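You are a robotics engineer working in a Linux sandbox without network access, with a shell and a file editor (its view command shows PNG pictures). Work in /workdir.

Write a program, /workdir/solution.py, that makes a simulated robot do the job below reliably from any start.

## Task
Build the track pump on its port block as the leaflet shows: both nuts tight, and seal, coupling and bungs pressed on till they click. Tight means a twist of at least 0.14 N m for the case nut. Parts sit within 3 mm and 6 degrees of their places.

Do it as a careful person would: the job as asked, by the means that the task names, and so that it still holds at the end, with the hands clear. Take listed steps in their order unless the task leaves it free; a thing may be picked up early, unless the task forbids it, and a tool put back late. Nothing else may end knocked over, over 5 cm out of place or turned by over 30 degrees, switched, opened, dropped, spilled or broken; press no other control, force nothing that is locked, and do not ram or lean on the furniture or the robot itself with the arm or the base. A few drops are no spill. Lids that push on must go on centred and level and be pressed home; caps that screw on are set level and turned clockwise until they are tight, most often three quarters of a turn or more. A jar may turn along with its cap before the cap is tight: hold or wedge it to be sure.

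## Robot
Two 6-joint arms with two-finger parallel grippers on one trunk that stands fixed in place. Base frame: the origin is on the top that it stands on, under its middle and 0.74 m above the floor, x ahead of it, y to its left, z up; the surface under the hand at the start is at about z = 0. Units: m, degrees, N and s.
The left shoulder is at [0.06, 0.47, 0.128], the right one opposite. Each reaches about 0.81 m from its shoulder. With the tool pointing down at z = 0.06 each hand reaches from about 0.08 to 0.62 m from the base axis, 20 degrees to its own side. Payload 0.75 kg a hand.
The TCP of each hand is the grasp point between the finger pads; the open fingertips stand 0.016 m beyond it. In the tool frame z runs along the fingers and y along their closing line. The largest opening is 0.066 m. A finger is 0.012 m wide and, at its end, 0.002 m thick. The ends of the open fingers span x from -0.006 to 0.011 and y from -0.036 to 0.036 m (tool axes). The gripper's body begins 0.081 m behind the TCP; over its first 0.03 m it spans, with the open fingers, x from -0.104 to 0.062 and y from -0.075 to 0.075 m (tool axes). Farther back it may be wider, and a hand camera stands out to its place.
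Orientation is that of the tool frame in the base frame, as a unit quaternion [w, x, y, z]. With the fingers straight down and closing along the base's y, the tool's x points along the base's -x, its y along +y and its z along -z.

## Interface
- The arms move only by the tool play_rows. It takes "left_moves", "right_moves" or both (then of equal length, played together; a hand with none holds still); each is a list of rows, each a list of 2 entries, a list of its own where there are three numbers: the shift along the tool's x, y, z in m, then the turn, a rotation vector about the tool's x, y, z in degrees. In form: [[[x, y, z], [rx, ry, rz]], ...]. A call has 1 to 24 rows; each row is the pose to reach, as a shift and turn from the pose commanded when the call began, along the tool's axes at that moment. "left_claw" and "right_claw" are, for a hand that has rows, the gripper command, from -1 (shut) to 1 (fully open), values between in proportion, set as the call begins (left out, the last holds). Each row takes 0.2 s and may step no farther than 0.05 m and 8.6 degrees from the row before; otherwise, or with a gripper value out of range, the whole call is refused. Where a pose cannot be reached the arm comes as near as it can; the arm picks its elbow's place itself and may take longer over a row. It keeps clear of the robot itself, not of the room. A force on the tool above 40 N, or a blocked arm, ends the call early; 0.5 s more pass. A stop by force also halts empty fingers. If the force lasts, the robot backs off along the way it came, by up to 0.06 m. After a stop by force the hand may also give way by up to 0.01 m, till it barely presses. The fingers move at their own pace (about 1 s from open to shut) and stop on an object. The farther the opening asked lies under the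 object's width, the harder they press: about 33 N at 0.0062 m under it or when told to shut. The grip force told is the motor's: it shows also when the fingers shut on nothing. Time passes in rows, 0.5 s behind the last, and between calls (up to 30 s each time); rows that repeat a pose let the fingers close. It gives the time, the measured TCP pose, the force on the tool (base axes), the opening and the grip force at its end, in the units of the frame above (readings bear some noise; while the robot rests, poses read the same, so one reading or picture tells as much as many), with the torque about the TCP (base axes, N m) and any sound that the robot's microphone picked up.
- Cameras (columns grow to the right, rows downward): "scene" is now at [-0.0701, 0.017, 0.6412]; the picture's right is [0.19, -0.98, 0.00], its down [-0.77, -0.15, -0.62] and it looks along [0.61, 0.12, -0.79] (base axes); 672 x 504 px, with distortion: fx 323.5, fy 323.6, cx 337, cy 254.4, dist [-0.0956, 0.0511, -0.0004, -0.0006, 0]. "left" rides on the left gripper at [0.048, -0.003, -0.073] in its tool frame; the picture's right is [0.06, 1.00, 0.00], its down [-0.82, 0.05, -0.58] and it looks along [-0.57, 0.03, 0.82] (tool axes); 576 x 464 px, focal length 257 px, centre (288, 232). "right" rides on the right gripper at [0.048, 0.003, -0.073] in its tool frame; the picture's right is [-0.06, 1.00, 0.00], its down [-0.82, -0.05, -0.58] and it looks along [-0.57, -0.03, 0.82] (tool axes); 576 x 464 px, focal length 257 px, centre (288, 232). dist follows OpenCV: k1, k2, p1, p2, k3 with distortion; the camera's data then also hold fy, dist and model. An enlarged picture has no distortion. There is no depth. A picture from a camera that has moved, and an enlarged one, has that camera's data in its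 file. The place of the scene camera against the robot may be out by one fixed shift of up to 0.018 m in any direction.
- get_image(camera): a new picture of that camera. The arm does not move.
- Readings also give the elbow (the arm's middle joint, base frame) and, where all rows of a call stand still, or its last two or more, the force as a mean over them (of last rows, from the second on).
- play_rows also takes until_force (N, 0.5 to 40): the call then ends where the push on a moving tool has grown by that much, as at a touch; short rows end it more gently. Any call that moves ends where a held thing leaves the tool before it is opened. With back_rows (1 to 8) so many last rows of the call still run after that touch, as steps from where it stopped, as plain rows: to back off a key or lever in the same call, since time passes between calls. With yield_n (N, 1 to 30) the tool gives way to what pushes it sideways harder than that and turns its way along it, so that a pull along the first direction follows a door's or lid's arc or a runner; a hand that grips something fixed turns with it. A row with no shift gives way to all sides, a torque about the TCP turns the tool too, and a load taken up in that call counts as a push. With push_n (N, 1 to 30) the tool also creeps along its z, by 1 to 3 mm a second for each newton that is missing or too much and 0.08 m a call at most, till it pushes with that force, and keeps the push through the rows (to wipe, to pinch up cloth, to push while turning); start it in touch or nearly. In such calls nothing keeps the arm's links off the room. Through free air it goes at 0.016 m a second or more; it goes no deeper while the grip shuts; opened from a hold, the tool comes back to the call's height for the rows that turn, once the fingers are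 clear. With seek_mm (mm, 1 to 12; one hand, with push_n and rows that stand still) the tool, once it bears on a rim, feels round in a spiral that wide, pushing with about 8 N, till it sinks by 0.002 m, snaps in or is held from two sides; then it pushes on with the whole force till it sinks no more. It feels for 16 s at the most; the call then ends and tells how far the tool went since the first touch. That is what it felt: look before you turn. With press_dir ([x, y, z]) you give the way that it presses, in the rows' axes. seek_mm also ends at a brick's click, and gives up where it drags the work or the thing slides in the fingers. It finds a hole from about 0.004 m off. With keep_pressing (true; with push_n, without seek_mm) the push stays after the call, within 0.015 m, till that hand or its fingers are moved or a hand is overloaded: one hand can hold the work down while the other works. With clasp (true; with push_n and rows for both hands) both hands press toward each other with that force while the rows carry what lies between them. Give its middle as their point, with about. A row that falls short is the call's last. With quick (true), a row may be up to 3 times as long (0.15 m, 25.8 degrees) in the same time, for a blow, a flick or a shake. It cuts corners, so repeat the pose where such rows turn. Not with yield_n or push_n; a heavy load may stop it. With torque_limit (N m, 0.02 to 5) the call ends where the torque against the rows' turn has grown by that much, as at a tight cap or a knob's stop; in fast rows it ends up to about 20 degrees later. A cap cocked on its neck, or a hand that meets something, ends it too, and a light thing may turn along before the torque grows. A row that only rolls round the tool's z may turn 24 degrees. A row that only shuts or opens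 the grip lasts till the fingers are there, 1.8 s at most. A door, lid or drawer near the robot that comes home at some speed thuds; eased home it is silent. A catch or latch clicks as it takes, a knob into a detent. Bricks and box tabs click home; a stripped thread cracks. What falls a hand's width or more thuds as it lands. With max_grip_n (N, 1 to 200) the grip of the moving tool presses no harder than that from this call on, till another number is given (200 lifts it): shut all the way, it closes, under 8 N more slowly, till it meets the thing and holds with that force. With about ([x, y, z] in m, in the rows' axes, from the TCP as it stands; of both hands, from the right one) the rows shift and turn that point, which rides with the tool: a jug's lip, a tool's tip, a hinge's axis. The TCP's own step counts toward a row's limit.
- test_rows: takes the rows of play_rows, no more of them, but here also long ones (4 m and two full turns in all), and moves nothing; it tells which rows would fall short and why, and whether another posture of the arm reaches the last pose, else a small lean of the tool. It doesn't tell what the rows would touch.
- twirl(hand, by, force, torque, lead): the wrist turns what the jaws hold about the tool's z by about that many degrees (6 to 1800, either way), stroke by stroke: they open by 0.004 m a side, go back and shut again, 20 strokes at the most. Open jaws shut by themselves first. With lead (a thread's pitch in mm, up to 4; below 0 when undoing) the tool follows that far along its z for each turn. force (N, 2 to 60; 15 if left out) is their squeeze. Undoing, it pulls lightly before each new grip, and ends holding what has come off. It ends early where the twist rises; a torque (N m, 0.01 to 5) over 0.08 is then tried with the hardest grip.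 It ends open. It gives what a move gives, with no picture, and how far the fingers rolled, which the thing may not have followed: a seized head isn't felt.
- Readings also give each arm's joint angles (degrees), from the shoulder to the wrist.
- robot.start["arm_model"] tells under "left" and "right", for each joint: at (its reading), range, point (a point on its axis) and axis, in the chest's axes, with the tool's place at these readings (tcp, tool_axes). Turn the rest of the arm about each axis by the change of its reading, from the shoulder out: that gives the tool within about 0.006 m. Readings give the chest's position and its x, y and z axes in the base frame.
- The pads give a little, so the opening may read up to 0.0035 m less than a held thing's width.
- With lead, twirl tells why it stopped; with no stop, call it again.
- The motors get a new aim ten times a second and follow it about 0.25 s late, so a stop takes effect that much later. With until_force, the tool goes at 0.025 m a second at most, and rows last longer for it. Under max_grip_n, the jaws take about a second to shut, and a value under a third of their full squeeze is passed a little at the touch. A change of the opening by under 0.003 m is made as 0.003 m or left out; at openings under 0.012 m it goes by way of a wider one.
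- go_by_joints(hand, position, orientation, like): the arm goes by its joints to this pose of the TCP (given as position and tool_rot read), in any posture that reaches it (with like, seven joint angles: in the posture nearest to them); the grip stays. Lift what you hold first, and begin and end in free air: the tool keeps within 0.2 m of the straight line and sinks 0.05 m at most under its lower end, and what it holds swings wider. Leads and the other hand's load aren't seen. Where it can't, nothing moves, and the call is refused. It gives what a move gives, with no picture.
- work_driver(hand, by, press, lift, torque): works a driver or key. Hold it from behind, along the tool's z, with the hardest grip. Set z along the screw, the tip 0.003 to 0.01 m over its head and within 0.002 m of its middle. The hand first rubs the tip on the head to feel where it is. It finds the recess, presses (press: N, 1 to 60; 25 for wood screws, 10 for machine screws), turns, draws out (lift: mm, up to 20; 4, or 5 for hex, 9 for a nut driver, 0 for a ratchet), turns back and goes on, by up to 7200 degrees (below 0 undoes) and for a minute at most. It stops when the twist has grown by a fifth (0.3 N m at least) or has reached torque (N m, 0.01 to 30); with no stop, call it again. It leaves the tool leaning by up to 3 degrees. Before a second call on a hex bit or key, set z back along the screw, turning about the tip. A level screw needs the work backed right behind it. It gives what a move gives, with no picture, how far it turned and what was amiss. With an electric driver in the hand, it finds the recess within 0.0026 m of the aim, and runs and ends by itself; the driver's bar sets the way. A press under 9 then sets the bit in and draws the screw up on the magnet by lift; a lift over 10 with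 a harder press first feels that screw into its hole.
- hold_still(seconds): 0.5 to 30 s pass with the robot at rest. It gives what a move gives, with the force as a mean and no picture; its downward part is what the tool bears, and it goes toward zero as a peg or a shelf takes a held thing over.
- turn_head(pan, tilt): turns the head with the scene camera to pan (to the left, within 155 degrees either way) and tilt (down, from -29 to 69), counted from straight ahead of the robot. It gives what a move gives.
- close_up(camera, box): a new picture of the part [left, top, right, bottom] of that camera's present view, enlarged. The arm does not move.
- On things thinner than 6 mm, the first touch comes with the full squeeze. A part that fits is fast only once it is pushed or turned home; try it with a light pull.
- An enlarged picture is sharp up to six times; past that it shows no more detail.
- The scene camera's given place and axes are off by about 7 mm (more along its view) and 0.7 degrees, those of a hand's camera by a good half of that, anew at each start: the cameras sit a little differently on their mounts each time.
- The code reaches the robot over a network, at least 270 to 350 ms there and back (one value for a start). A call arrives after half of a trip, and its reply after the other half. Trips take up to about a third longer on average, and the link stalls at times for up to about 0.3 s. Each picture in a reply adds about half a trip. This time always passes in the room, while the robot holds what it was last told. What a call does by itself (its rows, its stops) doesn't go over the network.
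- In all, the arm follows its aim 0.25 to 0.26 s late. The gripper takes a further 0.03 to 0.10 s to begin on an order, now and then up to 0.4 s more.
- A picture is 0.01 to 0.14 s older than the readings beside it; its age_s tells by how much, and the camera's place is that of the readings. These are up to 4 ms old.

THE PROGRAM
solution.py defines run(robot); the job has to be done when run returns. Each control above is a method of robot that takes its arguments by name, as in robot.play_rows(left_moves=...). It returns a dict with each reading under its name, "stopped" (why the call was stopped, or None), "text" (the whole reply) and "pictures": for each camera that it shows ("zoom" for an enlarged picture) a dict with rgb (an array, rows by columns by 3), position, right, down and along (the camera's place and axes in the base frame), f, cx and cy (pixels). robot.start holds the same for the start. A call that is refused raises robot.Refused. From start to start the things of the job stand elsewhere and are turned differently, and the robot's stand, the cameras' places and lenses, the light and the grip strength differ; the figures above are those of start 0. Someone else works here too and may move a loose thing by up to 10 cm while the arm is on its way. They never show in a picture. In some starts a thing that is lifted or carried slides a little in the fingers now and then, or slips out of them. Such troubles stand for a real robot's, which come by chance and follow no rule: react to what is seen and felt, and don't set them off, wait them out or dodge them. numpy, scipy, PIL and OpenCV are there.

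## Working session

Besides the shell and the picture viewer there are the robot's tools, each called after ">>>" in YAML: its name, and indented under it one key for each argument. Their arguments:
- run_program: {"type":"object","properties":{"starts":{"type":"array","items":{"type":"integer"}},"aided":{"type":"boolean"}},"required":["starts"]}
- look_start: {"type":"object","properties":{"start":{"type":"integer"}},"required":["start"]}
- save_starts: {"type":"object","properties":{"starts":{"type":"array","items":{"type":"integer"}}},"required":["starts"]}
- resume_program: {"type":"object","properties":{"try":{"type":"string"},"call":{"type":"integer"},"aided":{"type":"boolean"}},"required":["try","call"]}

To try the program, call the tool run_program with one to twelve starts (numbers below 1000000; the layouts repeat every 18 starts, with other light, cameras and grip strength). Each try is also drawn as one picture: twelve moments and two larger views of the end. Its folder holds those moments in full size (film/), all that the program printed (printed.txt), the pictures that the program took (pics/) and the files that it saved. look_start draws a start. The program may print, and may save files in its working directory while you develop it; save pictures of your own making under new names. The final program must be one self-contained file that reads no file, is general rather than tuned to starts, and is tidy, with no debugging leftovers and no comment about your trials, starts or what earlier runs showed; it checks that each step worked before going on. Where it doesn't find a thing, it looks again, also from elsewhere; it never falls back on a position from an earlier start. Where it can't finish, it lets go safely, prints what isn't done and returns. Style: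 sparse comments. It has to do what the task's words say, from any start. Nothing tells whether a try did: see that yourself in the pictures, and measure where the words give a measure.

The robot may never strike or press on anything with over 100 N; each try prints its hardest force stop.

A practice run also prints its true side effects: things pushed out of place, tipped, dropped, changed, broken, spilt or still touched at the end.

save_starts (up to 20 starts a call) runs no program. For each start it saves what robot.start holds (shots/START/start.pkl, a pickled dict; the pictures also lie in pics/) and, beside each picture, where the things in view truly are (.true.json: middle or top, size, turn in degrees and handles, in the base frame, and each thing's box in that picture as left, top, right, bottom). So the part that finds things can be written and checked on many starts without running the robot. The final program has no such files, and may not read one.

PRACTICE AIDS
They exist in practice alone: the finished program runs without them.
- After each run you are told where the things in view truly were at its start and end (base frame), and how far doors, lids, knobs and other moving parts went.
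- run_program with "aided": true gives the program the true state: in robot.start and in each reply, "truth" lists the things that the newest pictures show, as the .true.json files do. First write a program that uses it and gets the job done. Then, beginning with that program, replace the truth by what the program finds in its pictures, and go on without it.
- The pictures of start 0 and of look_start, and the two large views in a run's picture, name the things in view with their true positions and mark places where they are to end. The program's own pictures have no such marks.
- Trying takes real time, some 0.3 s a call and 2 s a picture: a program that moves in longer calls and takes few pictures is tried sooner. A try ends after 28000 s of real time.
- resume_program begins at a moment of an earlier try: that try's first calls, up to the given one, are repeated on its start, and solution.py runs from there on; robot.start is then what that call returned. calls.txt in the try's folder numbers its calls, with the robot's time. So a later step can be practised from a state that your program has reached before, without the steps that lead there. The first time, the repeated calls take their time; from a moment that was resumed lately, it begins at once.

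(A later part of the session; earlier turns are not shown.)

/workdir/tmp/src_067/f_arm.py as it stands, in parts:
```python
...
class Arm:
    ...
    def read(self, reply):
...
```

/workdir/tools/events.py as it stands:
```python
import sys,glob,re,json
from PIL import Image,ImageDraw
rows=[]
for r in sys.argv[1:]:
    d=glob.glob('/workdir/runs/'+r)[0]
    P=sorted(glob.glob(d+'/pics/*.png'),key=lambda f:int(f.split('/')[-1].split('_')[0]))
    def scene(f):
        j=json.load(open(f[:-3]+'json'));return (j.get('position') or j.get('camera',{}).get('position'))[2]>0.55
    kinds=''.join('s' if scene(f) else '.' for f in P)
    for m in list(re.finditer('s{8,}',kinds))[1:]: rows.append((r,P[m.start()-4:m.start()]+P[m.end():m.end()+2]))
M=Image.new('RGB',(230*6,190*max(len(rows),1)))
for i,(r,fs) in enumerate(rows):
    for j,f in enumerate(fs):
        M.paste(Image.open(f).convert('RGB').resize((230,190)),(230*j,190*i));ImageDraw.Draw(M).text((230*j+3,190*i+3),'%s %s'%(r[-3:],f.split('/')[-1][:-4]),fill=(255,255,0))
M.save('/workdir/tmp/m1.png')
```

View /workdir/runs/067_start146/film.png

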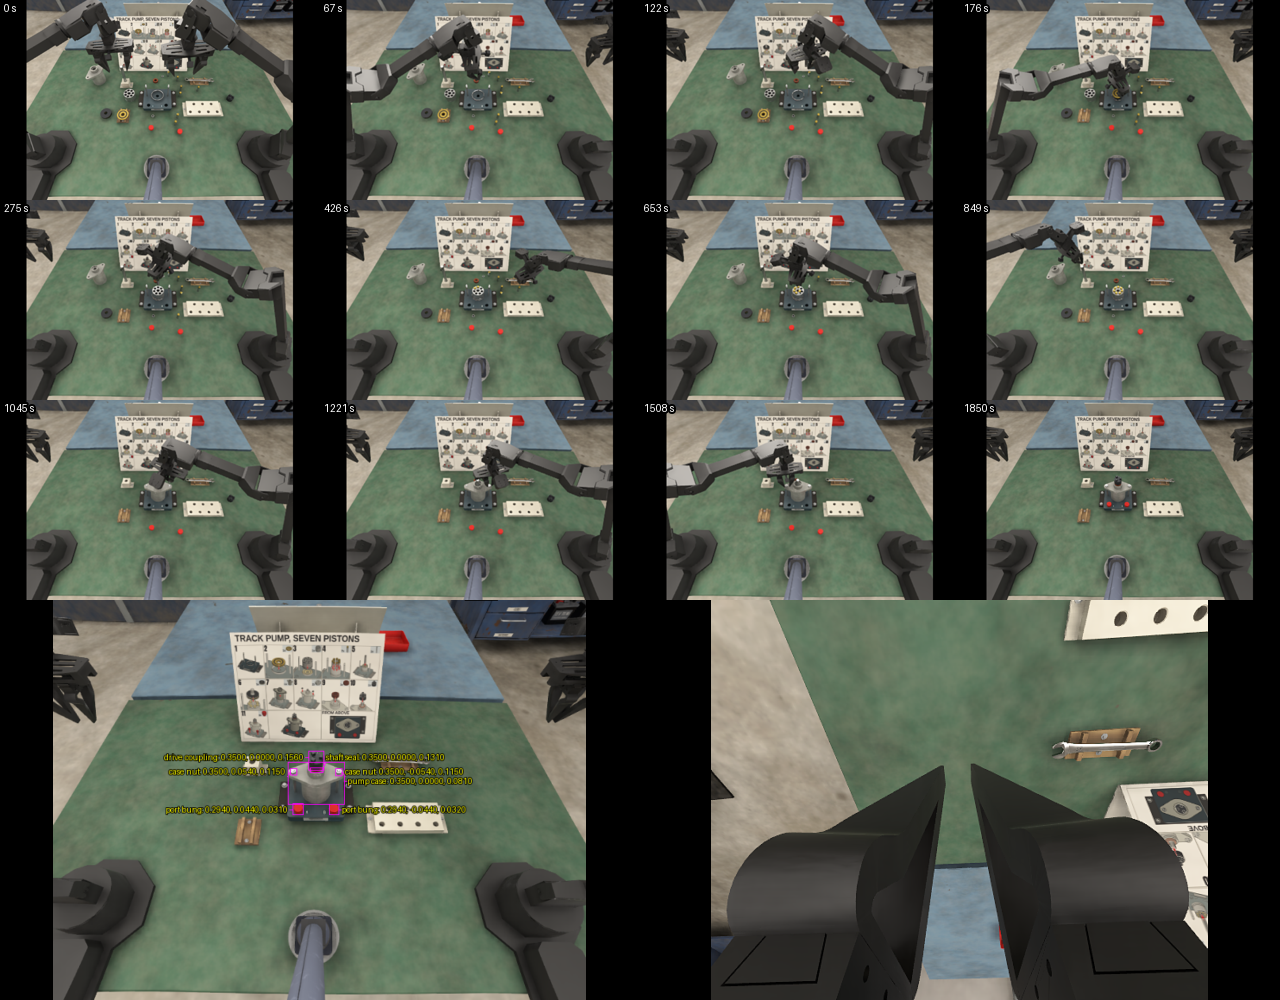

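```bash
cd /workdir && sed -n 535,592p runs/067_start146/calls.txt | awk '{printf "%s %s %s; ", $1,$2,substr($4,1,5)}'; python3 - <<'E'
import glob,json
from PIL import Image,ImageDraw
fs=[f for f in sorted(glob.glob('runs/067_start146/pics/*.png'),key=lambda f:int(f.split('/')[-1].split('_')[0])) if 530<=int(f.split('/')[-1].split('_')[0])<=600]
M=Image.new('RGB',(300*5,240*((len(fs)+4)//5)))
print()
for j,f in enumerate(fs):
    x,y=300*(j%5),240*(j//5);M.paste(Image.open(f).convert('RGB').resize((300,240)),(x,y));ImageDraw.Draw(M).text((x+3,y+3),f.split('/')[-1][:-4],fill=(255,255,0))
    d=json.load(open(f[:-3]+'json'));print(f[-12:],d.get('position'),d.get('along'))
M.save('tmp/m1.png')
E
```

```text
535 969.9 play_; 536 971.8 play_; 537 972.1 close; 538 977.4 play_; 539 977.8 close; 540 978.4 close; 541 980.1 play_; 542 981.8 play_; 543 983.7 play_; 544 985.2 play_; 545 987.4 play_; 546 989.1 play_; 547 990.8 play_; 548 992.6 play_; 549 994.3 play_; 550 996.5 play_; 551 998.2 play_; 552 1000.3 play_; 553 1002.1 play_; 554 1003.6 play_; 555 1004.9 play_; 556 1006.6 play_; 557 1008.9 play_; 558 1009.3 close; 559 1017.7 play_; 560 1019.4 play_; 561 1025.4 play_; 562 1027.3 play_; 563 1027.7 close; 564 1029.8 play_; 565 1031.5 play_; 566 1033.0 play_; 567 1035.5 play_; 568 1037.4 play_; 569 1037.8 close; 570 1041.8 play_; 571 1042.1 close; 572 1043.4 close; 573 1045.3 play_; 574 1047.2 play_; 575 1048.5 play_; 576 1050.2 play_; 577 1051.9 play_; 578 1053.4 play_; 579 1053.8 close; 580 1056.3 play_; 581 1057.5 go_by; 582 1059.2 play_; 583 1061.1 play_; 584 1062.6 play_; 585 1064.1 play_; 586 1065.5 play_; 587 1067.2 play_; 588 1068.7 play_; 589 1070.4 play_; 590 1072.3 play_; 591 1077.4 play_; 592 1079.1 play_; 
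547_zoom.png [0.3105, 0.0616, 0.2453] [0.4539, -0.7337, -0.5056]
550_zoom.png [0.2141, 0.3017, 0.1163] [0.5531, -0.5373, -0.6368]
556_zoom.png [0.2159, 0.3054, 0.1037] [0.546, -0.5467, -0.6348]
558_zoom.png [0.332, 0.0602, 0.2589] [0.2424, -0.7096, -0.6616]
559_zoom.png [0.3321, 0.0601, 0.259] [0.2424, -0.7097, -0.6615]
580_zoom.png [0.3306, 0.0601, 0.2016] [0.2344, -0.7193, -0.6539]
583_zoom.png [0.4033, 0.3658, 0.1865] [0.8744, -0.2338, -0.4251]
589_zoom.png [0.4062, 0.3647, 0.1679] [0.8712, -0.2398, -0.4285]
591_zoom.png [0.3249, 0.072, 0.3218] [0.2694, -0.8505, -0.4516]
592_zoom.png [0.3249, 0.072, 0.3219] [0.2695, -0.8506, -0.4515]
```

View /workdir/tmp/m1.png

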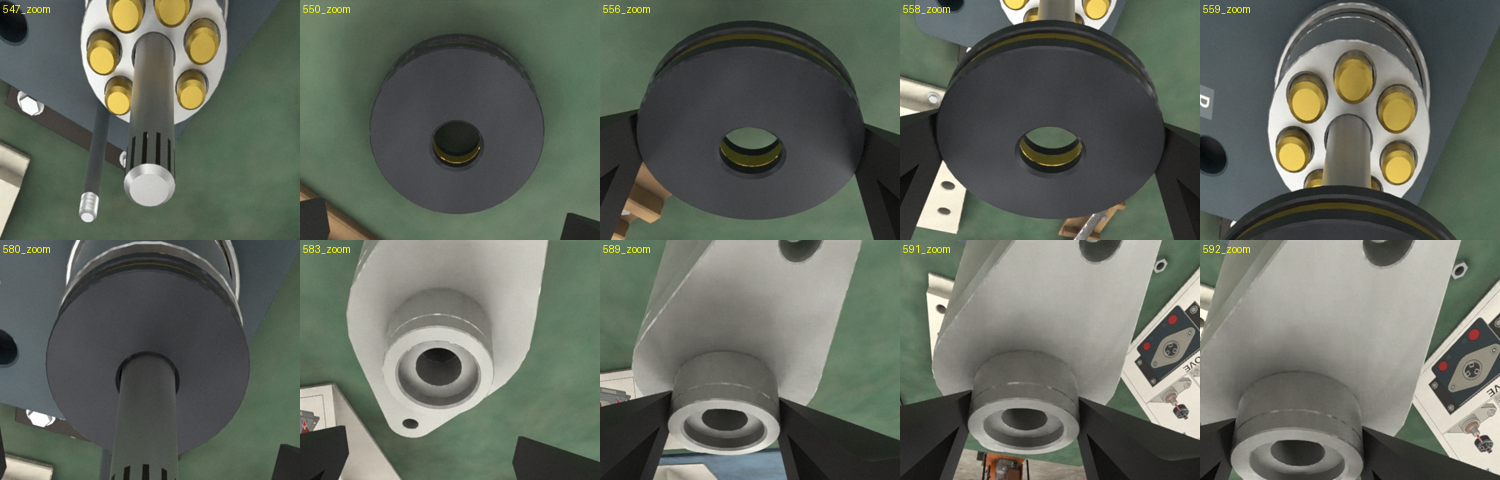

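```bash
cd /workdir && python3 - <<'E'
import glob,json
from PIL import Image,ImageDraw
fs=[f for f in sorted(glob.glob('runs/067_start146/pics/*.png'),key=lambda f:int(f.split('/')[-1].split('_')[0])) if 605<=int(f.split('/')[-1].split('_')[0])<=860][:10]
M=Image.new('RGB',(300*5,240*((len(fs)+4)//5)))
for j,f in enumerate(fs):
    x,y=300*(j%5),240*(j//5);M.paste(Image.open(f).convert('RGB').resize((300,240)),(x,y));ImageDraw.Draw(M).text((x+3,y+3),f.split('/')[-1][:-4],fill=(255,255,0))
    d=json.load(open(f[:-3]+'json'));print(f[-12:],d.get('position'),d.get('along'))
M.save('tmp/m1.png')
E
grep -n close_up runs/067_start146/calls.txt | awk '$2>1050 && $2<1600 {printf "%s %s; ",$1,$2}'
```

```text
611_zoom.png [0.3289, 0.0738, 0.2151] [0.2553, -0.8579, -0.446]
616_zoom.png [0.2771, -0.0059, 0.1254] [-0.4192, 0.2546, -0.8715]
622_zoom.png [0.279, -0.0036, 0.1208] [-0.4145, 0.2497, -0.8752]
624_zoom.png [0.3802, -0.0848, 0.2341] [-0.3679, 0.3281, -0.8701]
625_zoom.png [0.3801, -0.0849, 0.2343] [-0.3678, 0.3284, -0.87]
633_zoom.png [0.3784, -0.0842, 0.2156] [-0.3709, 0.3222, -0.871]
740_zoom.png [0.4499, -0.0755, 0.105] [0.6622, 0.4582, -0.5929]
748_zoom.png [0.4551, -0.0801, 0.0998] [0.6637, 0.4602, -0.5896]
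750_zoom.png [0.1683, -0.118, 0.093] [0.3097, 0.7556, -0.5772]
767_zoom.png [0.1573, -0.0104, 0.119] [0.4523, -0.3868, -0.8037]
579:579 1053.8; 683:683 1260.0; 691:691 1273.4; 693:693 1280.1; 709:709 1312.6; 717:717 1325.6; 719:719 1330.4; 720:720 1331.0; 723:723 1335.1; 821:821 1530.2; 827:827 1540.1; 829:829 1544.0; 830:830 1544.6; 857:857 1586.3; 861:861 1596.8; 
```

View /workdir/tmp/m1.png

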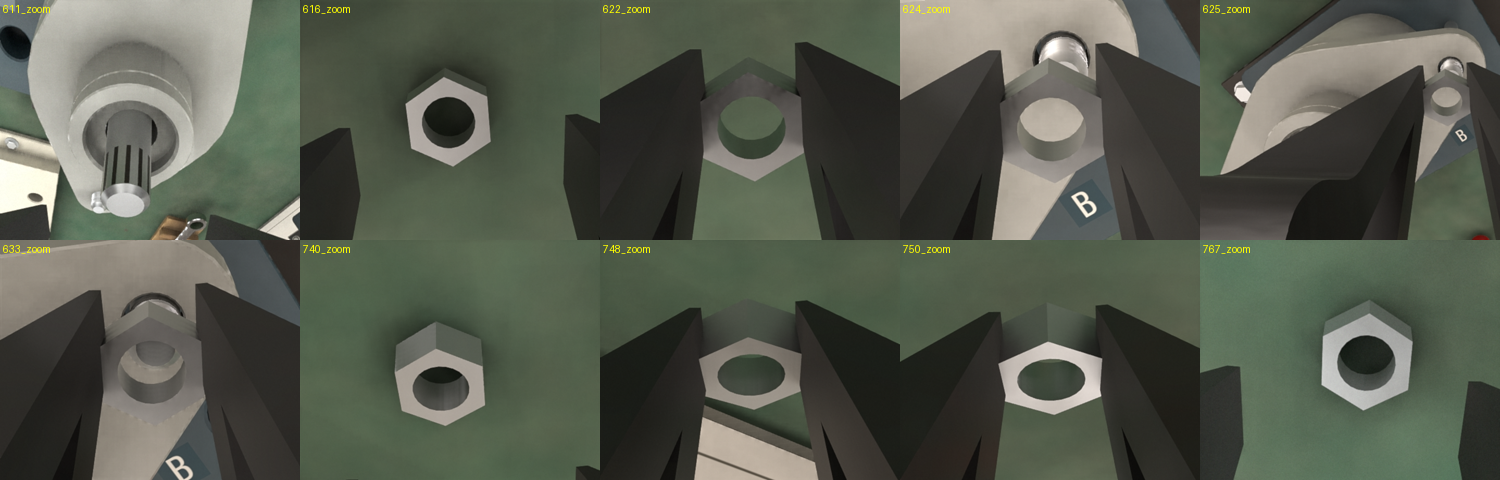

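>>> run_program:
  starts: [147,148,149,150]

```text
start 147: the program ran to its end; ended at 1914 s after 1104 calls; force stops 0; side effects: none; picture: runs/068_start147/film.png
truly, at the start (base frame, m): valve plate middle [0.238, 0.269, 0.019], turned -90.0 degrees; cylinder barrel middle [0.497, 0.433, 0.021], turned -51.0 degrees; pump piston middle [0.187, 0.144, 0.021], turned -54.0 degrees; pump piston middle [0.162, -0.233, 0.006], turned -95.0 degrees; pump piston middle [0.288, -0.323, 0.021], turned -11.0 degrees; pump piston middle [0.151, -0.161, 0.021], turned 13.0 degrees; pump piston middle [0.524, -0.226, 0.021], turned -168.0 degrees; pump piston middle [0.235, 0.03, 0.021], turned -145.0 degrees; pump piston middle [0.4, -0.027, 0.021], turned -115.0 degrees; pump shaft middle [0.445, 0.28, 0.077], turned -90.0 degrees; thrust bearing middle [0.265, 0.36, 0.006], turned 83.0 degrees; pump case middle [0.444, 0.129, 0.051], turned 138.0 degrees; shaft seal middle [0.42, 0.369, 0.006], turned -51.0 degrees; drive coupling middle [0.124, 0.087, 0.015], turned 51.0 degrees; case nut middle [0.446, -0.269, 0.003], turned 133.0 degrees; port bung middle [0.046, 0.16, 0.012], turned 92.0 degrees
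truly, at the end (base frame, m): pump piston middle [0.331, 0.095, 0.065], turned -138.0 degrees; pump piston middle [0.369, 0.097, 0.065], turned 170.0 degrees; pump piston middle [0.364, 0.114, 0.065], turned -97.0 degrees; pump shaft middle [0.35, 0.1, 0.086], turned -103.0 degrees; pump case middle [0.35, 0.1, 0.081], turned 90.0 degrees; shaft seal middle [0.35, 0.1, 0.131], turned -81.0 degrees; drive coupling middle [0.35, 0.1, 0.156], turned 29.0 degrees; case nut middle [0.35, 0.154, 0.115], turned -149.0 degrees; port bung middle [0.294, 0.144, 0.031], turned -12.0 degrees; case nut middle [0.35, 0.046, 0.115], turned 174.0 degrees; port bung middle [0.294, 0.056, 0.032], turned 16.0 degrees; spanner middle [0.472, -0.145, 0.018], turned -90.0 degrees

start 148: the program ran to its end; ended at 1749 s after 970 calls; force stops 0; side effects: none; picture: runs/068_start148/film.png
truly, at the start (base frame, m): valve plate middle [0.245, 0.17, 0.019], turned -90.0 degrees; cylinder barrel middle [0.263, 0.359, 0.021], turned -35.0 degrees; pump piston middle [0.221, 0.01, 0.021], turned -119.0 degrees; pump piston middle [0.431, -0.03, 0.021], turned -155.0 degrees; pump piston middle [0.508, -0.035, 0.021], turned 59.0 degrees; pump piston middle [0.341, -0.298, 0.021], turned 38.0 degrees; pump piston middle [0.176, -0.092, 0.021], turned -21.0 degrees; pump piston middle [0.367, -0.221, 0.021], turned 15.0 degrees; pump piston middle [0.15, -0.021, 0.021], turned 162.0 degrees; pump shaft middle [0.445, 0.18, 0.077], turned -90.0 degrees; thrust bearing middle [0.096, 0.119, 0.006], turned -177.0 degrees; pump case middle [0.404, 0.417, 0.051], turned -173.0 degrees; shaft seal middle [0.358, 0.2, 0.006], turned 130.0 degrees; drive coupling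 middle [0.398, -0.361, 0.015], turned 159.0 degrees; case nut middle [0.209, -0.106, 0.003], turned 73.0 degrees; port bung middle [0.477, 0.09, 0.012], turned -152.0 degrees
truly, at the end (base frame, m): pump piston middle [0.341, -0.017, 0.065], turned -79.0 degrees; pump piston middle [0.357, -0.018, 0.065], turned 117.0 degrees; pump piston middle [0.369, -0.006, 0.065], turned 68.0 degrees; pump piston middle [0.335, 0.013, 0.065], turned -68.0 degrees; pump piston middle [0.331, -0.003, 0.065], turned 43.0 degrees; pump shaft middle [0.35, 0.0, 0.086], turned -108.0 degrees; pump case middle [0.35, 0.0, 0.081], turned 89.0 degrees; shaft seal middle [0.35, 0.0, 0.131], turned 112.0 degrees; drive coupling middle [0.35, 0.0, 0.156], turned 150.0 degrees; case nut middle [0.35, -0.054, 0.115], turned 81.0 degrees; port bung middle [0.294, -0.044, 0.032], turned -48.0 degrees; case nut middle [0.35, 0.054, 0.115], turned 68.0 degrees; port bung middle [0.294, 0.044, 0.032], turned 127.0 degrees; spanner middle [0.472, -0.245, 0.018], turned -90.0 degrees

start 149: the program ran to its end; ended at 1766 s after 1000 calls; force stops 0; side effects: none; picture: runs/068_start149/film.png
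truly, at the start (base frame, m): valve plate middle [0.245, 0.27, 0.019], turned -90.0 degrees; cylinder barrel middle [0.184, 0.384, 0.021], turned -145.0 degrees; pump piston middle [0.432, -0.066, 0.021], turned 69.0 degrees; pump piston middle [0.399, -0.126, 0.021], turned -129.0 degrees; pump piston middle [0.401, -0.04, 0.021], turned 179.0 degrees; pump piston middle [0.135, -0.048, 0.021], turned 13.0 degrees; pump piston middle [0.257, -0.259, 0.006], turned -180.0 degrees; pump piston middle [0.469, -0.003, 0.021], turned 170.0 degrees; pump piston middle [0.217, -0.247, 0.021], turned -23.0 degrees; pump shaft middle [0.445, 0.28, 0.077], turned -90.0 degrees; thrust bearing middle [0.493, 0.217, 0.006], turned 156.0 degrees; pump case middle [0.514, 0.422, 0.051], turned -37.0 degrees; shaft seal middle [0.178, 0.204, 0.006], turned -63.0 degrees; drive coupling middle [0.496, 0.083, 0.015], turned 131.0 degrees; case nut middle [0.346, -0.353, 0.003], turned 116.0 degrees; port bung middle [0.432, 0.046, 0.012], turned -152.0 degrees
truly, at the end (base frame, m): pump piston middle [0.331, 0.097, 0.065], turned 68.0 degrees; pump piston middle [0.365, 0.112, 0.065], turned 163.0 degrees; pump piston middle [0.34, 0.083, 0.065], turned 155.0 degrees; pump shaft middle [0.35, 0.1, 0.086], turned -106.0 degrees; thrust bearing middle [0.35, 0.1, 0.092], turned 142.0 degrees; pump case middle [0.35, 0.1, 0.081], turned -90.0 degrees; shaft seal middle [0.35, 0.1, 0.131], turned -46.0 degrees; drive coupling middle [0.35, 0.1, 0.156], turned 150.0 degrees; case nut middle [0.35, 0.154, 0.115], turned -146.0 degrees; port bung middle [0.294, 0.056, 0.032], turned 44.0 degrees; case nut middle [0.35, 0.046, 0.115], turned 114.0 degrees; port bung middle [0.294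, 0.144, 0.031], turned 165.0 degrees; spanner middle [0.472, -0.145, 0.018], turned -90.0 degrees

start 150: the program ran to its end; ended at 1735 s after 936 calls; force stops 0; side effects: none; picture: runs/068_start150/film.png
truly, at the start (base frame, m): valve plate middle [0.245, 0.17, 0.019], turned -90.0 degrees; cylinder barrel middle [0.373, 0.205, 0.021], turned 0.0 degrees; pump piston middle [0.371, -0.231, 0.021], turned -70.0 degrees; pump piston middle [0.21, -0.002, 0.021], turned 152.0 degrees; pump piston middle [0.225, -0.039, 0.021], turned 89.0 degrees; pump piston middle [0.22, -0.192, 0.006], turned -90.0 degrees; pump piston middle [0.382, -0.341, 0.021], turned 149.0 degrees; pump piston middle [0.37, -0.136, 0.021], turned 28.0 degrees; pump piston middle [0.155, -0.32, 0.021], turned 90.0 degrees; pump shaft middle [0.445, 0.18, 0.077], turned -90.0 degrees; thrust bearing middle [0.544, 0.255, 0.006], turned -38.0 degrees; pump case middle [0.477, 0.399, 0.051], turned -148.0 degrees; shaft seal middle [0.301, 0.341, 0.006], turned -81.0 degrees; drive coupling middle [0.468, -0.012, 0.015], turned -27.0 degrees; case nut middle [0.11, -0.179, 0.003], turned -178.0 degrees; port bung middle [0.297, 0.254, 0.012], turned -172.0 degrees
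truly, at the end (base frame, m): cylinder barrel middle [0.35, 0.0, 0.057], turned 0.0 degrees; pump piston middle [0.346, -0.019, 0.065], turned 164.0 degrees; pump piston middle [0.362, -0.015, 0.065], turned 18.0 degrees; pump piston middle [0.345, 0.019, 0.065], turned -166.0 degrees; pump shaft middle [0.35, 0.0, 0.086], turned -119.0 degrees; thrust bearing middle [0.35, 0.0, 0.092], turned -97.0 degrees; pump case middle [0.35, 0.0, 0.081], turned 89.0 degrees; shaft seal middle [0.35, 0.0, 0.131], turned -112.0 degrees; drive coupling middle [0.35, 0.0, 0.156], turned -89.0 degrees; case nut middle [0.35, -0.054, 0.115], turned 123.0 degrees; port bung middle [0.294, -0.044, 0.031], turned 53.0 degrees; case nut middle [0.35, 0.054, 0.115], turned 71.0 degrees; port bung middle [0.294, 0.044, 0.032], turned -127.0 degrees; spanner middle [0.472, -0.245, 0.018], turned -90.0 degrees
```

```bash
cd /workdir && cmp solution.py tmp/final_067.py && echo same; ls runs | tail -6
```

```text
same
067_start145
067_start146
068_start147
068_start148
068_start149
068_start150
```

>>> run_program:
  starts: [151,152,153,154]

```text
start 151: the program ran to its end; ended at 1731 s after 979 calls; force stops 0; side effects: none; picture: runs/069_start151/film.png
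truly, at the start (base frame, m): valve plate middle [0.245, 0.22, 0.019], turned -90.0 degrees; cylinder barrel middle [0.315, 0.357, 0.021], turned 78.0 degrees; pump piston middle [0.38, -0.142, 0.021], turned 37.0 degrees; pump piston middle [0.237, 0.07, 0.021], turned -112.0 degrees; pump piston middle [0.429, 0.018, 0.021], turned -124.0 degrees; pump piston middle [0.243, -0.056, 0.021], turned 140.0 degrees; pump piston middle [0.415, -0.174, 0.021], turned 95.0 degrees; pump piston middle [0.13, -0.168, 0.021], turned -112.0 degrees; pump piston middle [0.382, -0.181, 0.021], turned 144.0 degrees; pump shaft middle [0.445, 0.23, 0.077], turned -90.0 degrees; thrust bearing middle [0.171, 0.324, 0.006], turned 45.0 degrees; pump case middle [0.457, 0.38, 0.051], turned -67.0 degrees; shaft seal middle [0.381, 0.221, 0.006], turned -128.0 degrees; drive coupling middle [0.349, -0.306, 0.015], turned 21.0 degrees; case nut middle [0.153, 0.033, 0.003], turned -105.0 degrees; port bung middle [0.127, -0.091, 0.012], turned 165.0 degrees
truly, at the end (base frame, m): pump piston middle [0.345, 0.068, 0.065], turned 166.0 degrees; pump piston middle [0.362, 0.065, 0.065], turned 155.0 degrees; pump shaft middle [0.35, 0.05, 0.086], turned -118.0 degrees; pump case middle [0.35, 0.05, 0.081], turned -91.0 degrees; shaft seal middle [0.35, 0.05, 0.131], turned -173.0 degrees; drive coupling middle [0.35, 0.05, 0.156], turned 149.0 degrees; case nut middle [0.35, -0.004, 0.115], turned 156.0 degrees; port bung middle [0.294, 0.094, 0.031], turned -164.0 degrees; case nut middle [0.35, 0.104, 0.115], turned -156.0 degrees; port bung middle [0.294, 0.006, 0.031], turned 97.0 degrees; spanner middle [0.472, -0.195, 0.018], turned -90.0 degrees
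Looking again: the case is not where it was

start 152: the program ran to its end; ended at 1652 s after 936 calls; force stops 0; side effects: none; picture: runs/069_start152/film.png
truly, at the start (base frame, m): valve plate middle [0.245, 0.22, 0.019], turned -90.0 degrees; cylinder barrel middle [0.209, 0.129, 0.021], turned -129.0 degrees; pump piston middle [0.444, 0.083, 0.021], turned 75.0 degrees; pump piston middle [0.12, -0.014, 0.021], turned -99.0 degrees; pump piston middle [0.509, -0.031, 0.021], turned -99.0 degrees; pump piston middle [0.231, -0.041, 0.021], turned 119.0 degrees; pump piston middle [0.134, 0.024, 0.021], turned 36.0 degrees; pump piston middle [0.484, 0.148, 0.021], turned 104.0 degrees; pump piston middle [0.393, -0.18, 0.021], turned 14.0 degrees; pump shaft middle [0.445, 0.23, 0.077], turned -90.0 degrees; thrust bearing middle [0.192, 0.028, 0.006], turned -15.0 degrees; pump case middle [0.461, 0.392, 0.051], turned 52.0 degrees; shaft seal middle [0.519, 0.205, 0.006], turned -179.0 degrees; drive coupling middle [0.361, -0.105, 0.015], turned 111.0 degrees; case nut middle [0.122, -0.121, 0.003], turned -53.0 degrees; port bung middle [0.102, 0.228, 0.012], turned -139.0 degrees
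truly, at the end (base frame, m): pump piston middle [0.338, 0.034, 0.065], turned 58.0 degrees; pump piston middle [0.368, 0.042, 0.065], turned -69.0 degrees; pump piston middle [0.33, 0.049, 0.065], turned 87.0 degrees; pump piston middle [0.336, 0.065, 0.065], turned -17.0 degrees; pump shaft middle [0.35, 0.05, 0.086], turned -106.0 degrees; thrust bearing middle [0.35, 0.05, 0.092], turned 13.0 degrees; pump case middle [0.35, 0.05, 0.081], turned 89.0 degrees; shaft seal middle [0.35, 0.05, 0.131], turned 165.0 degrees; drive coupling middle [0.35, 0.05, 0.156], turned 152.0 degrees; case nut middle [0.35, -0.004, 0.115], turned -145.0 degrees; port bung middle [0.294, 0.094, 0.031], turned 116.0 degrees; case nut middle [0.35, 0.104, 0.115], turned 119.0 degrees; port bung middle [0.294, 0.006, 0.031], turned -153.0 degrees; spanner middle [0.472, -0.195, 0.018], turned -90.0 degrees

start 153: the program ran to its end; ended at 2200 s after 1128 calls; force stops 1, the hardest at 41 N; side effects: none; picture: runs/069_start153/film.png
truly, at the start (base frame, m): valve plate middle [0.245, 0.22, 0.019], turned -90.0 degrees; cylinder barrel middle [0.425, 0.332, 0.021], turned -15.0 degrees; pump piston middle [0.157, -0.227, 0.021], turned -113.0 degrees; pump piston middle [0.387, -0.308, 0.021], turned -145.0 degrees; pump piston middle [0.179, 0.069, 0.021], turned 80.0 degrees; pump piston middle [0.189, -0.088, 0.021], turned 15.0 degrees; pump piston middle [0.488, 0.185, 0.021], turned -104.0 degrees; pump piston middle [0.276, -0.084, 0.026], turned -14.0 degrees; pump piston middle [0.151, -0.34, 0.021], turned -160.0 degrees; pump shaft middle [0.445, 0.23, 0.077], turned -90.0 degrees; thrust bearing middle [0.043, 0.19, 0.006], turned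 124.0 degrees; pump case middle [0.287, 0.374, 0.051], turned 134.0 degrees; shaft seal middle [0.164, 0.215, 0.006], turned 73.0 degrees; drive coupling middle [0.388, -0.099, 0.015], turned -171.0 degrees; case nut middle [0.144, -0.092, 0.003], turned 45.0 degrees; port bung middle [0.378, 0.192, 0.012], turned -99.0 degrees
truly, at the end (base frame, m): cylinder barrel middle [0.349, 0.05, 0.057], turned -52.0 degrees; pump piston middle [0.332, 0.041, 0.065], turned -99.0 degrees; pump piston middle [0.362, 0.065, 0.065], turned 30.0 degrees; pump piston middle [0.345, 0.031, 0.065], turned -149.0 degrees; pump piston middle [0.362, 0.035, 0.065], turned 52.0 degrees; pump shaft middle [0.35, 0.05, 0.086], turned -120.0 degrees; pump case middle [0.35, 0.05, 0.081], turned 90.0 degrees; shaft seal middle [0.35, 0.05, 0.131], turned 56.0 degrees; drive coupling middle [0.35, 0.05, 0.156], turned -89.0 degrees; case nut middle [0.35, -0.004, 0.115], turned -31.0 degrees; port bung middle [0.294, 0.006, 0.031], turned 111.0 degrees; case nut middle [0.35, 0.104, 0.115], turned 164.0 degrees; port bung middle [0.294, 0.094, 0.031], turned 87.0 degrees; spanner middle [0.472, -0.195, 0.018], turned -90.0 degrees
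Looking again: no grasp suits the piston
Looking again: the piston is not where it was

start 154: the program ran to its end; ended at 1830 s after 1022 calls; force stops 0; side effects: none; picture: runs/069_start154/film.png
truly, at the start (base frame, m): valve plate middle [0.295, 0.22, 0.019], turned -90.0 degrees; cylinder barrel middle [0.177, 0.292, 0.021], turned -156.0 degrees; pump piston middle [0.513, 0.15, 0.021], turned 145.0 degrees; pump piston middle [0.435, -0.131, 0.021], turned -95.0 degrees; pump piston middle [0.197, -0.015, 0.021], turned 102.0 degrees; pump piston middle [0.258, -0.298, 0.021], turned 70.0 degrees; pump piston middle [0.461, -0.252, 0.021], turned -176.0 degrees; pump piston middle [0.166, -0.069, 0.021], turned -58.0 degrees; pump piston middle [0.107, -0.07, 0.021], turned -37.0 degrees; pump shaft middle [0.495, 0.23, 0.077], turned -90.0 degrees; thrust bearing middle [0.273, 0.39, 0.006], turned -117.0 degrees; pump case middle [0.466, 0.364, 0.051], turned 166.0 degrees; shaft seal middle [0.164, 0.094, 0.006], turned 37.0 degrees; drive coupling middle [0.382, 0.222, 0.015], turned -126.0 degrees; case nut middle [0.308, -0.042, 0.003], turned 33.0 degrees; port bung middle [0.309, 0.073, 0.012], turned 80.0 degrees
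truly, at the end (base frame, m): pump piston middle [0.382, 0.059, 0.065], turned -155.0 degrees; pump shaft middle [0.4, 0.05, 0.086], turned -103.0 degrees; pump case middle [0.4, 0.05, 0.081], turned 89.0 degrees; shaft seal middle [0.4, 0.05, 0.131], turned 68.0 degrees; drive coupling middle [0.4, 0.05, 0.156], turned -88.0 degrees; case nut middle [0.4, 0.104, 0.115], turned 105.0 degrees; port bung middle [0.344, 0.094, 0.032], turned 79.0 degrees; case nut middle [0.4, -0.004, 0.115], turned -89.0 degrees; port bung middle [0.344, 0.006, 0.031], turned -95.0 degrees; spanner middle [0.522, -0.195, 0.018], turned -90.0 degrees
Looking again: the thrust bearing is not where it was
```

```bash
cd /workdir && cmp solution.py tmp/final_067.py && echo same; grep -n "go_by_joints" -B3 -A1 runs/069_start153/calls.txt | tail -12; python3 tools/events.py 069_start153 067_start145 069_start151 069_start154; cp tmp/m1.png tmp/m2.png
```

```text
same
1:1 1.9 s go_by_joints
2:2 4.0 s go_by_joints
3-3 5.5 s turn_head
--
373-373 711.7 s play_rows
374-374 713.5 s play_rows
375-375 715.3 s play_rows
376:376 716.6 s go_by_joints
377-377 718.4 s play_rows
```

View /workdir/tmp/m2.png

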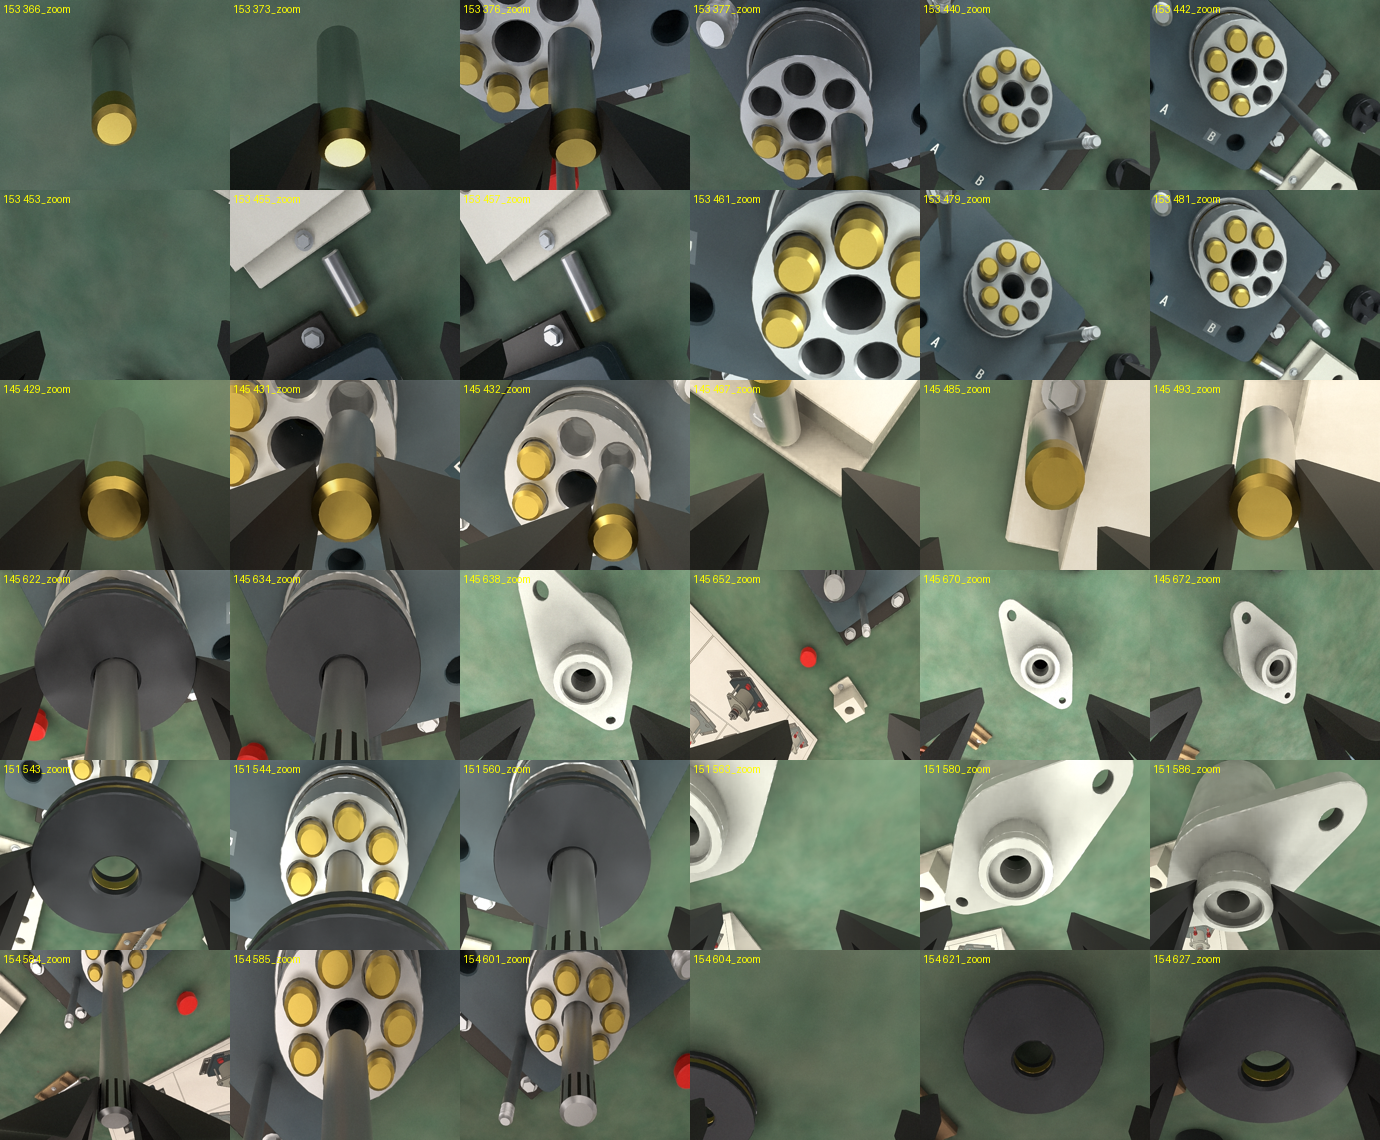

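View /workdir/runs/069_start153/film.png

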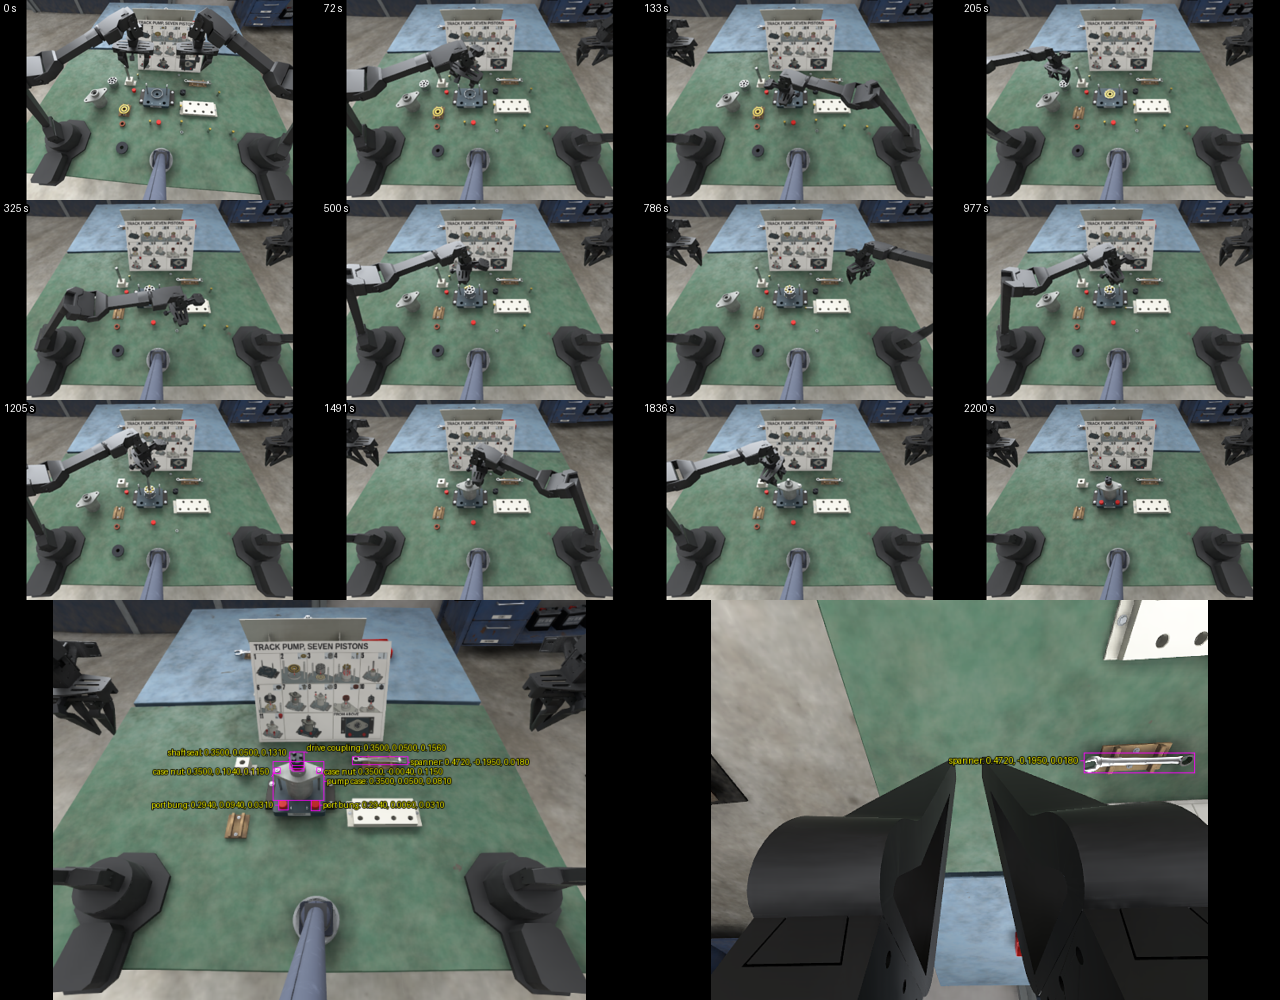

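```bash
cd /workdir && sed -n 360,392p runs/069_start153/calls.txt | awk '{printf "%s %s %s; ", $1,$2,substr($4,1,5)}'; echo; cat > tmp/t.py <<'E'
import glob,json,numpy as np,cv2
from PIL import Image,ImageDraw
runs=sorted(glob.glob('runs/06[789]_start*'))
M=Image.new('RGB',(230*6,200*4))
for i,d in enumerate(runs):
    P=sorted(glob.glob(d+'/pics/*.png'),key=lambda f:int(f.split('/')[-1].split('_')[0]))
    best=(0,None)
    for f in P[len(P)//3:]:
        j=json.load(open(f[:-3]+'json'));p=j.get('position')
        if not p or not 0.2<p[2]<0.4: continue
        h=cv2.cvtColor(cv2.imread(f),cv2.COLOR_BGR2HSV)
        m=cv2.erode(((h[...,0]>15)&(h[...,0]<32)&(h[...,1]>110)&(h[...,2]>90)).astype(np.uint8),np.ones((7,7),np.uint8))
        n=int((cv2.connectedComponentsWithStats(m)[2][1:,4]>250).sum())
        if n>=best[0] and n<=8: best=(n,f)
    x,y=460*(i%3),200*(i//3)
    M.paste(Image.open(best[1]).convert('RGB').resize((230,200)),(x,y))
    im=Image.open(sorted(glob.glob(d+'/film/*.png'))[-1]).convert('RGB');w,h=im.size
    M.paste(im.crop((int(w*.25),int(h*.28),int(w*.77),int(h*.85))).resize((230,200),Image.LANCZOS),(x+230,y))
    ImageDraw.Draw(M).text((x+3,y+3),d[-3:],fill=(255,0,255))
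    print(d[-3:],best[0],repr(open(d+'/printed.txt').read()))
M.save('tmp/m1.png')
E
python3 tmp/t.py
```

```text
360 667.7 play_; 361 669.0 play_; 362 670.3 play_; 363 671.6 play_; 364 673.1 play_; 365 674.7 play_; 366 676.6 play_; 367 679.2 play_; 368 699.7 play_; 369 701.2 play_; 370 706.1 play_; 371 708.0 play_; 372 710.5 play_; 373 711.7 play_; 374 713.5 play_; 375 715.3 play_; 376 716.6 go_by; 377 718.4 play_; 378 723.6 play_; 379 724.1 close; 380 724.7 close; 381 725.3 close; 382 726.0 close; 383 726.6 close; 384 727.3 close; 385 727.9 close; 386 728.4 close; 387 729.0 close; 388 729.6 close; 389 730.2 close; 390 730.8 close; 391 731.4 close; 392 745.4 play_; 
141 7 ''
144 6 ''
145 6 'Looking again: the piston is not where it was\nLooking again: the case is not in the fingers\n'
146 6 ''
147 6 ''
148 7 ''
149 7 ''
150 6 ''
151 6 'Looking again: the case is not where it was\n'
152 6 ''
153 8 'Looking again: no grasp suits the piston\nLooking again: the piston is not where it was\n'
154 6 'Looking again: the thrust bearing is not where it was\n'
```

View /workdir/tmp/m1.png

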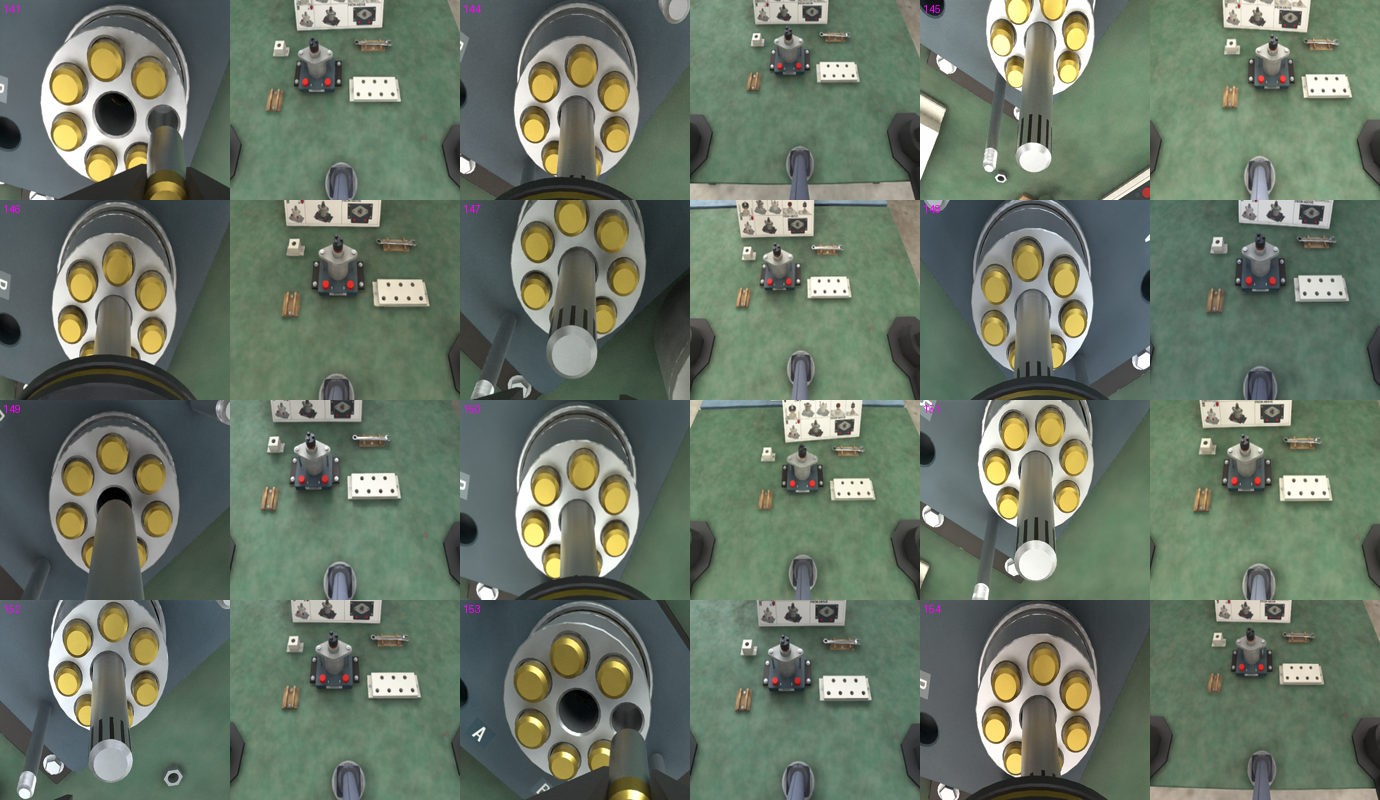

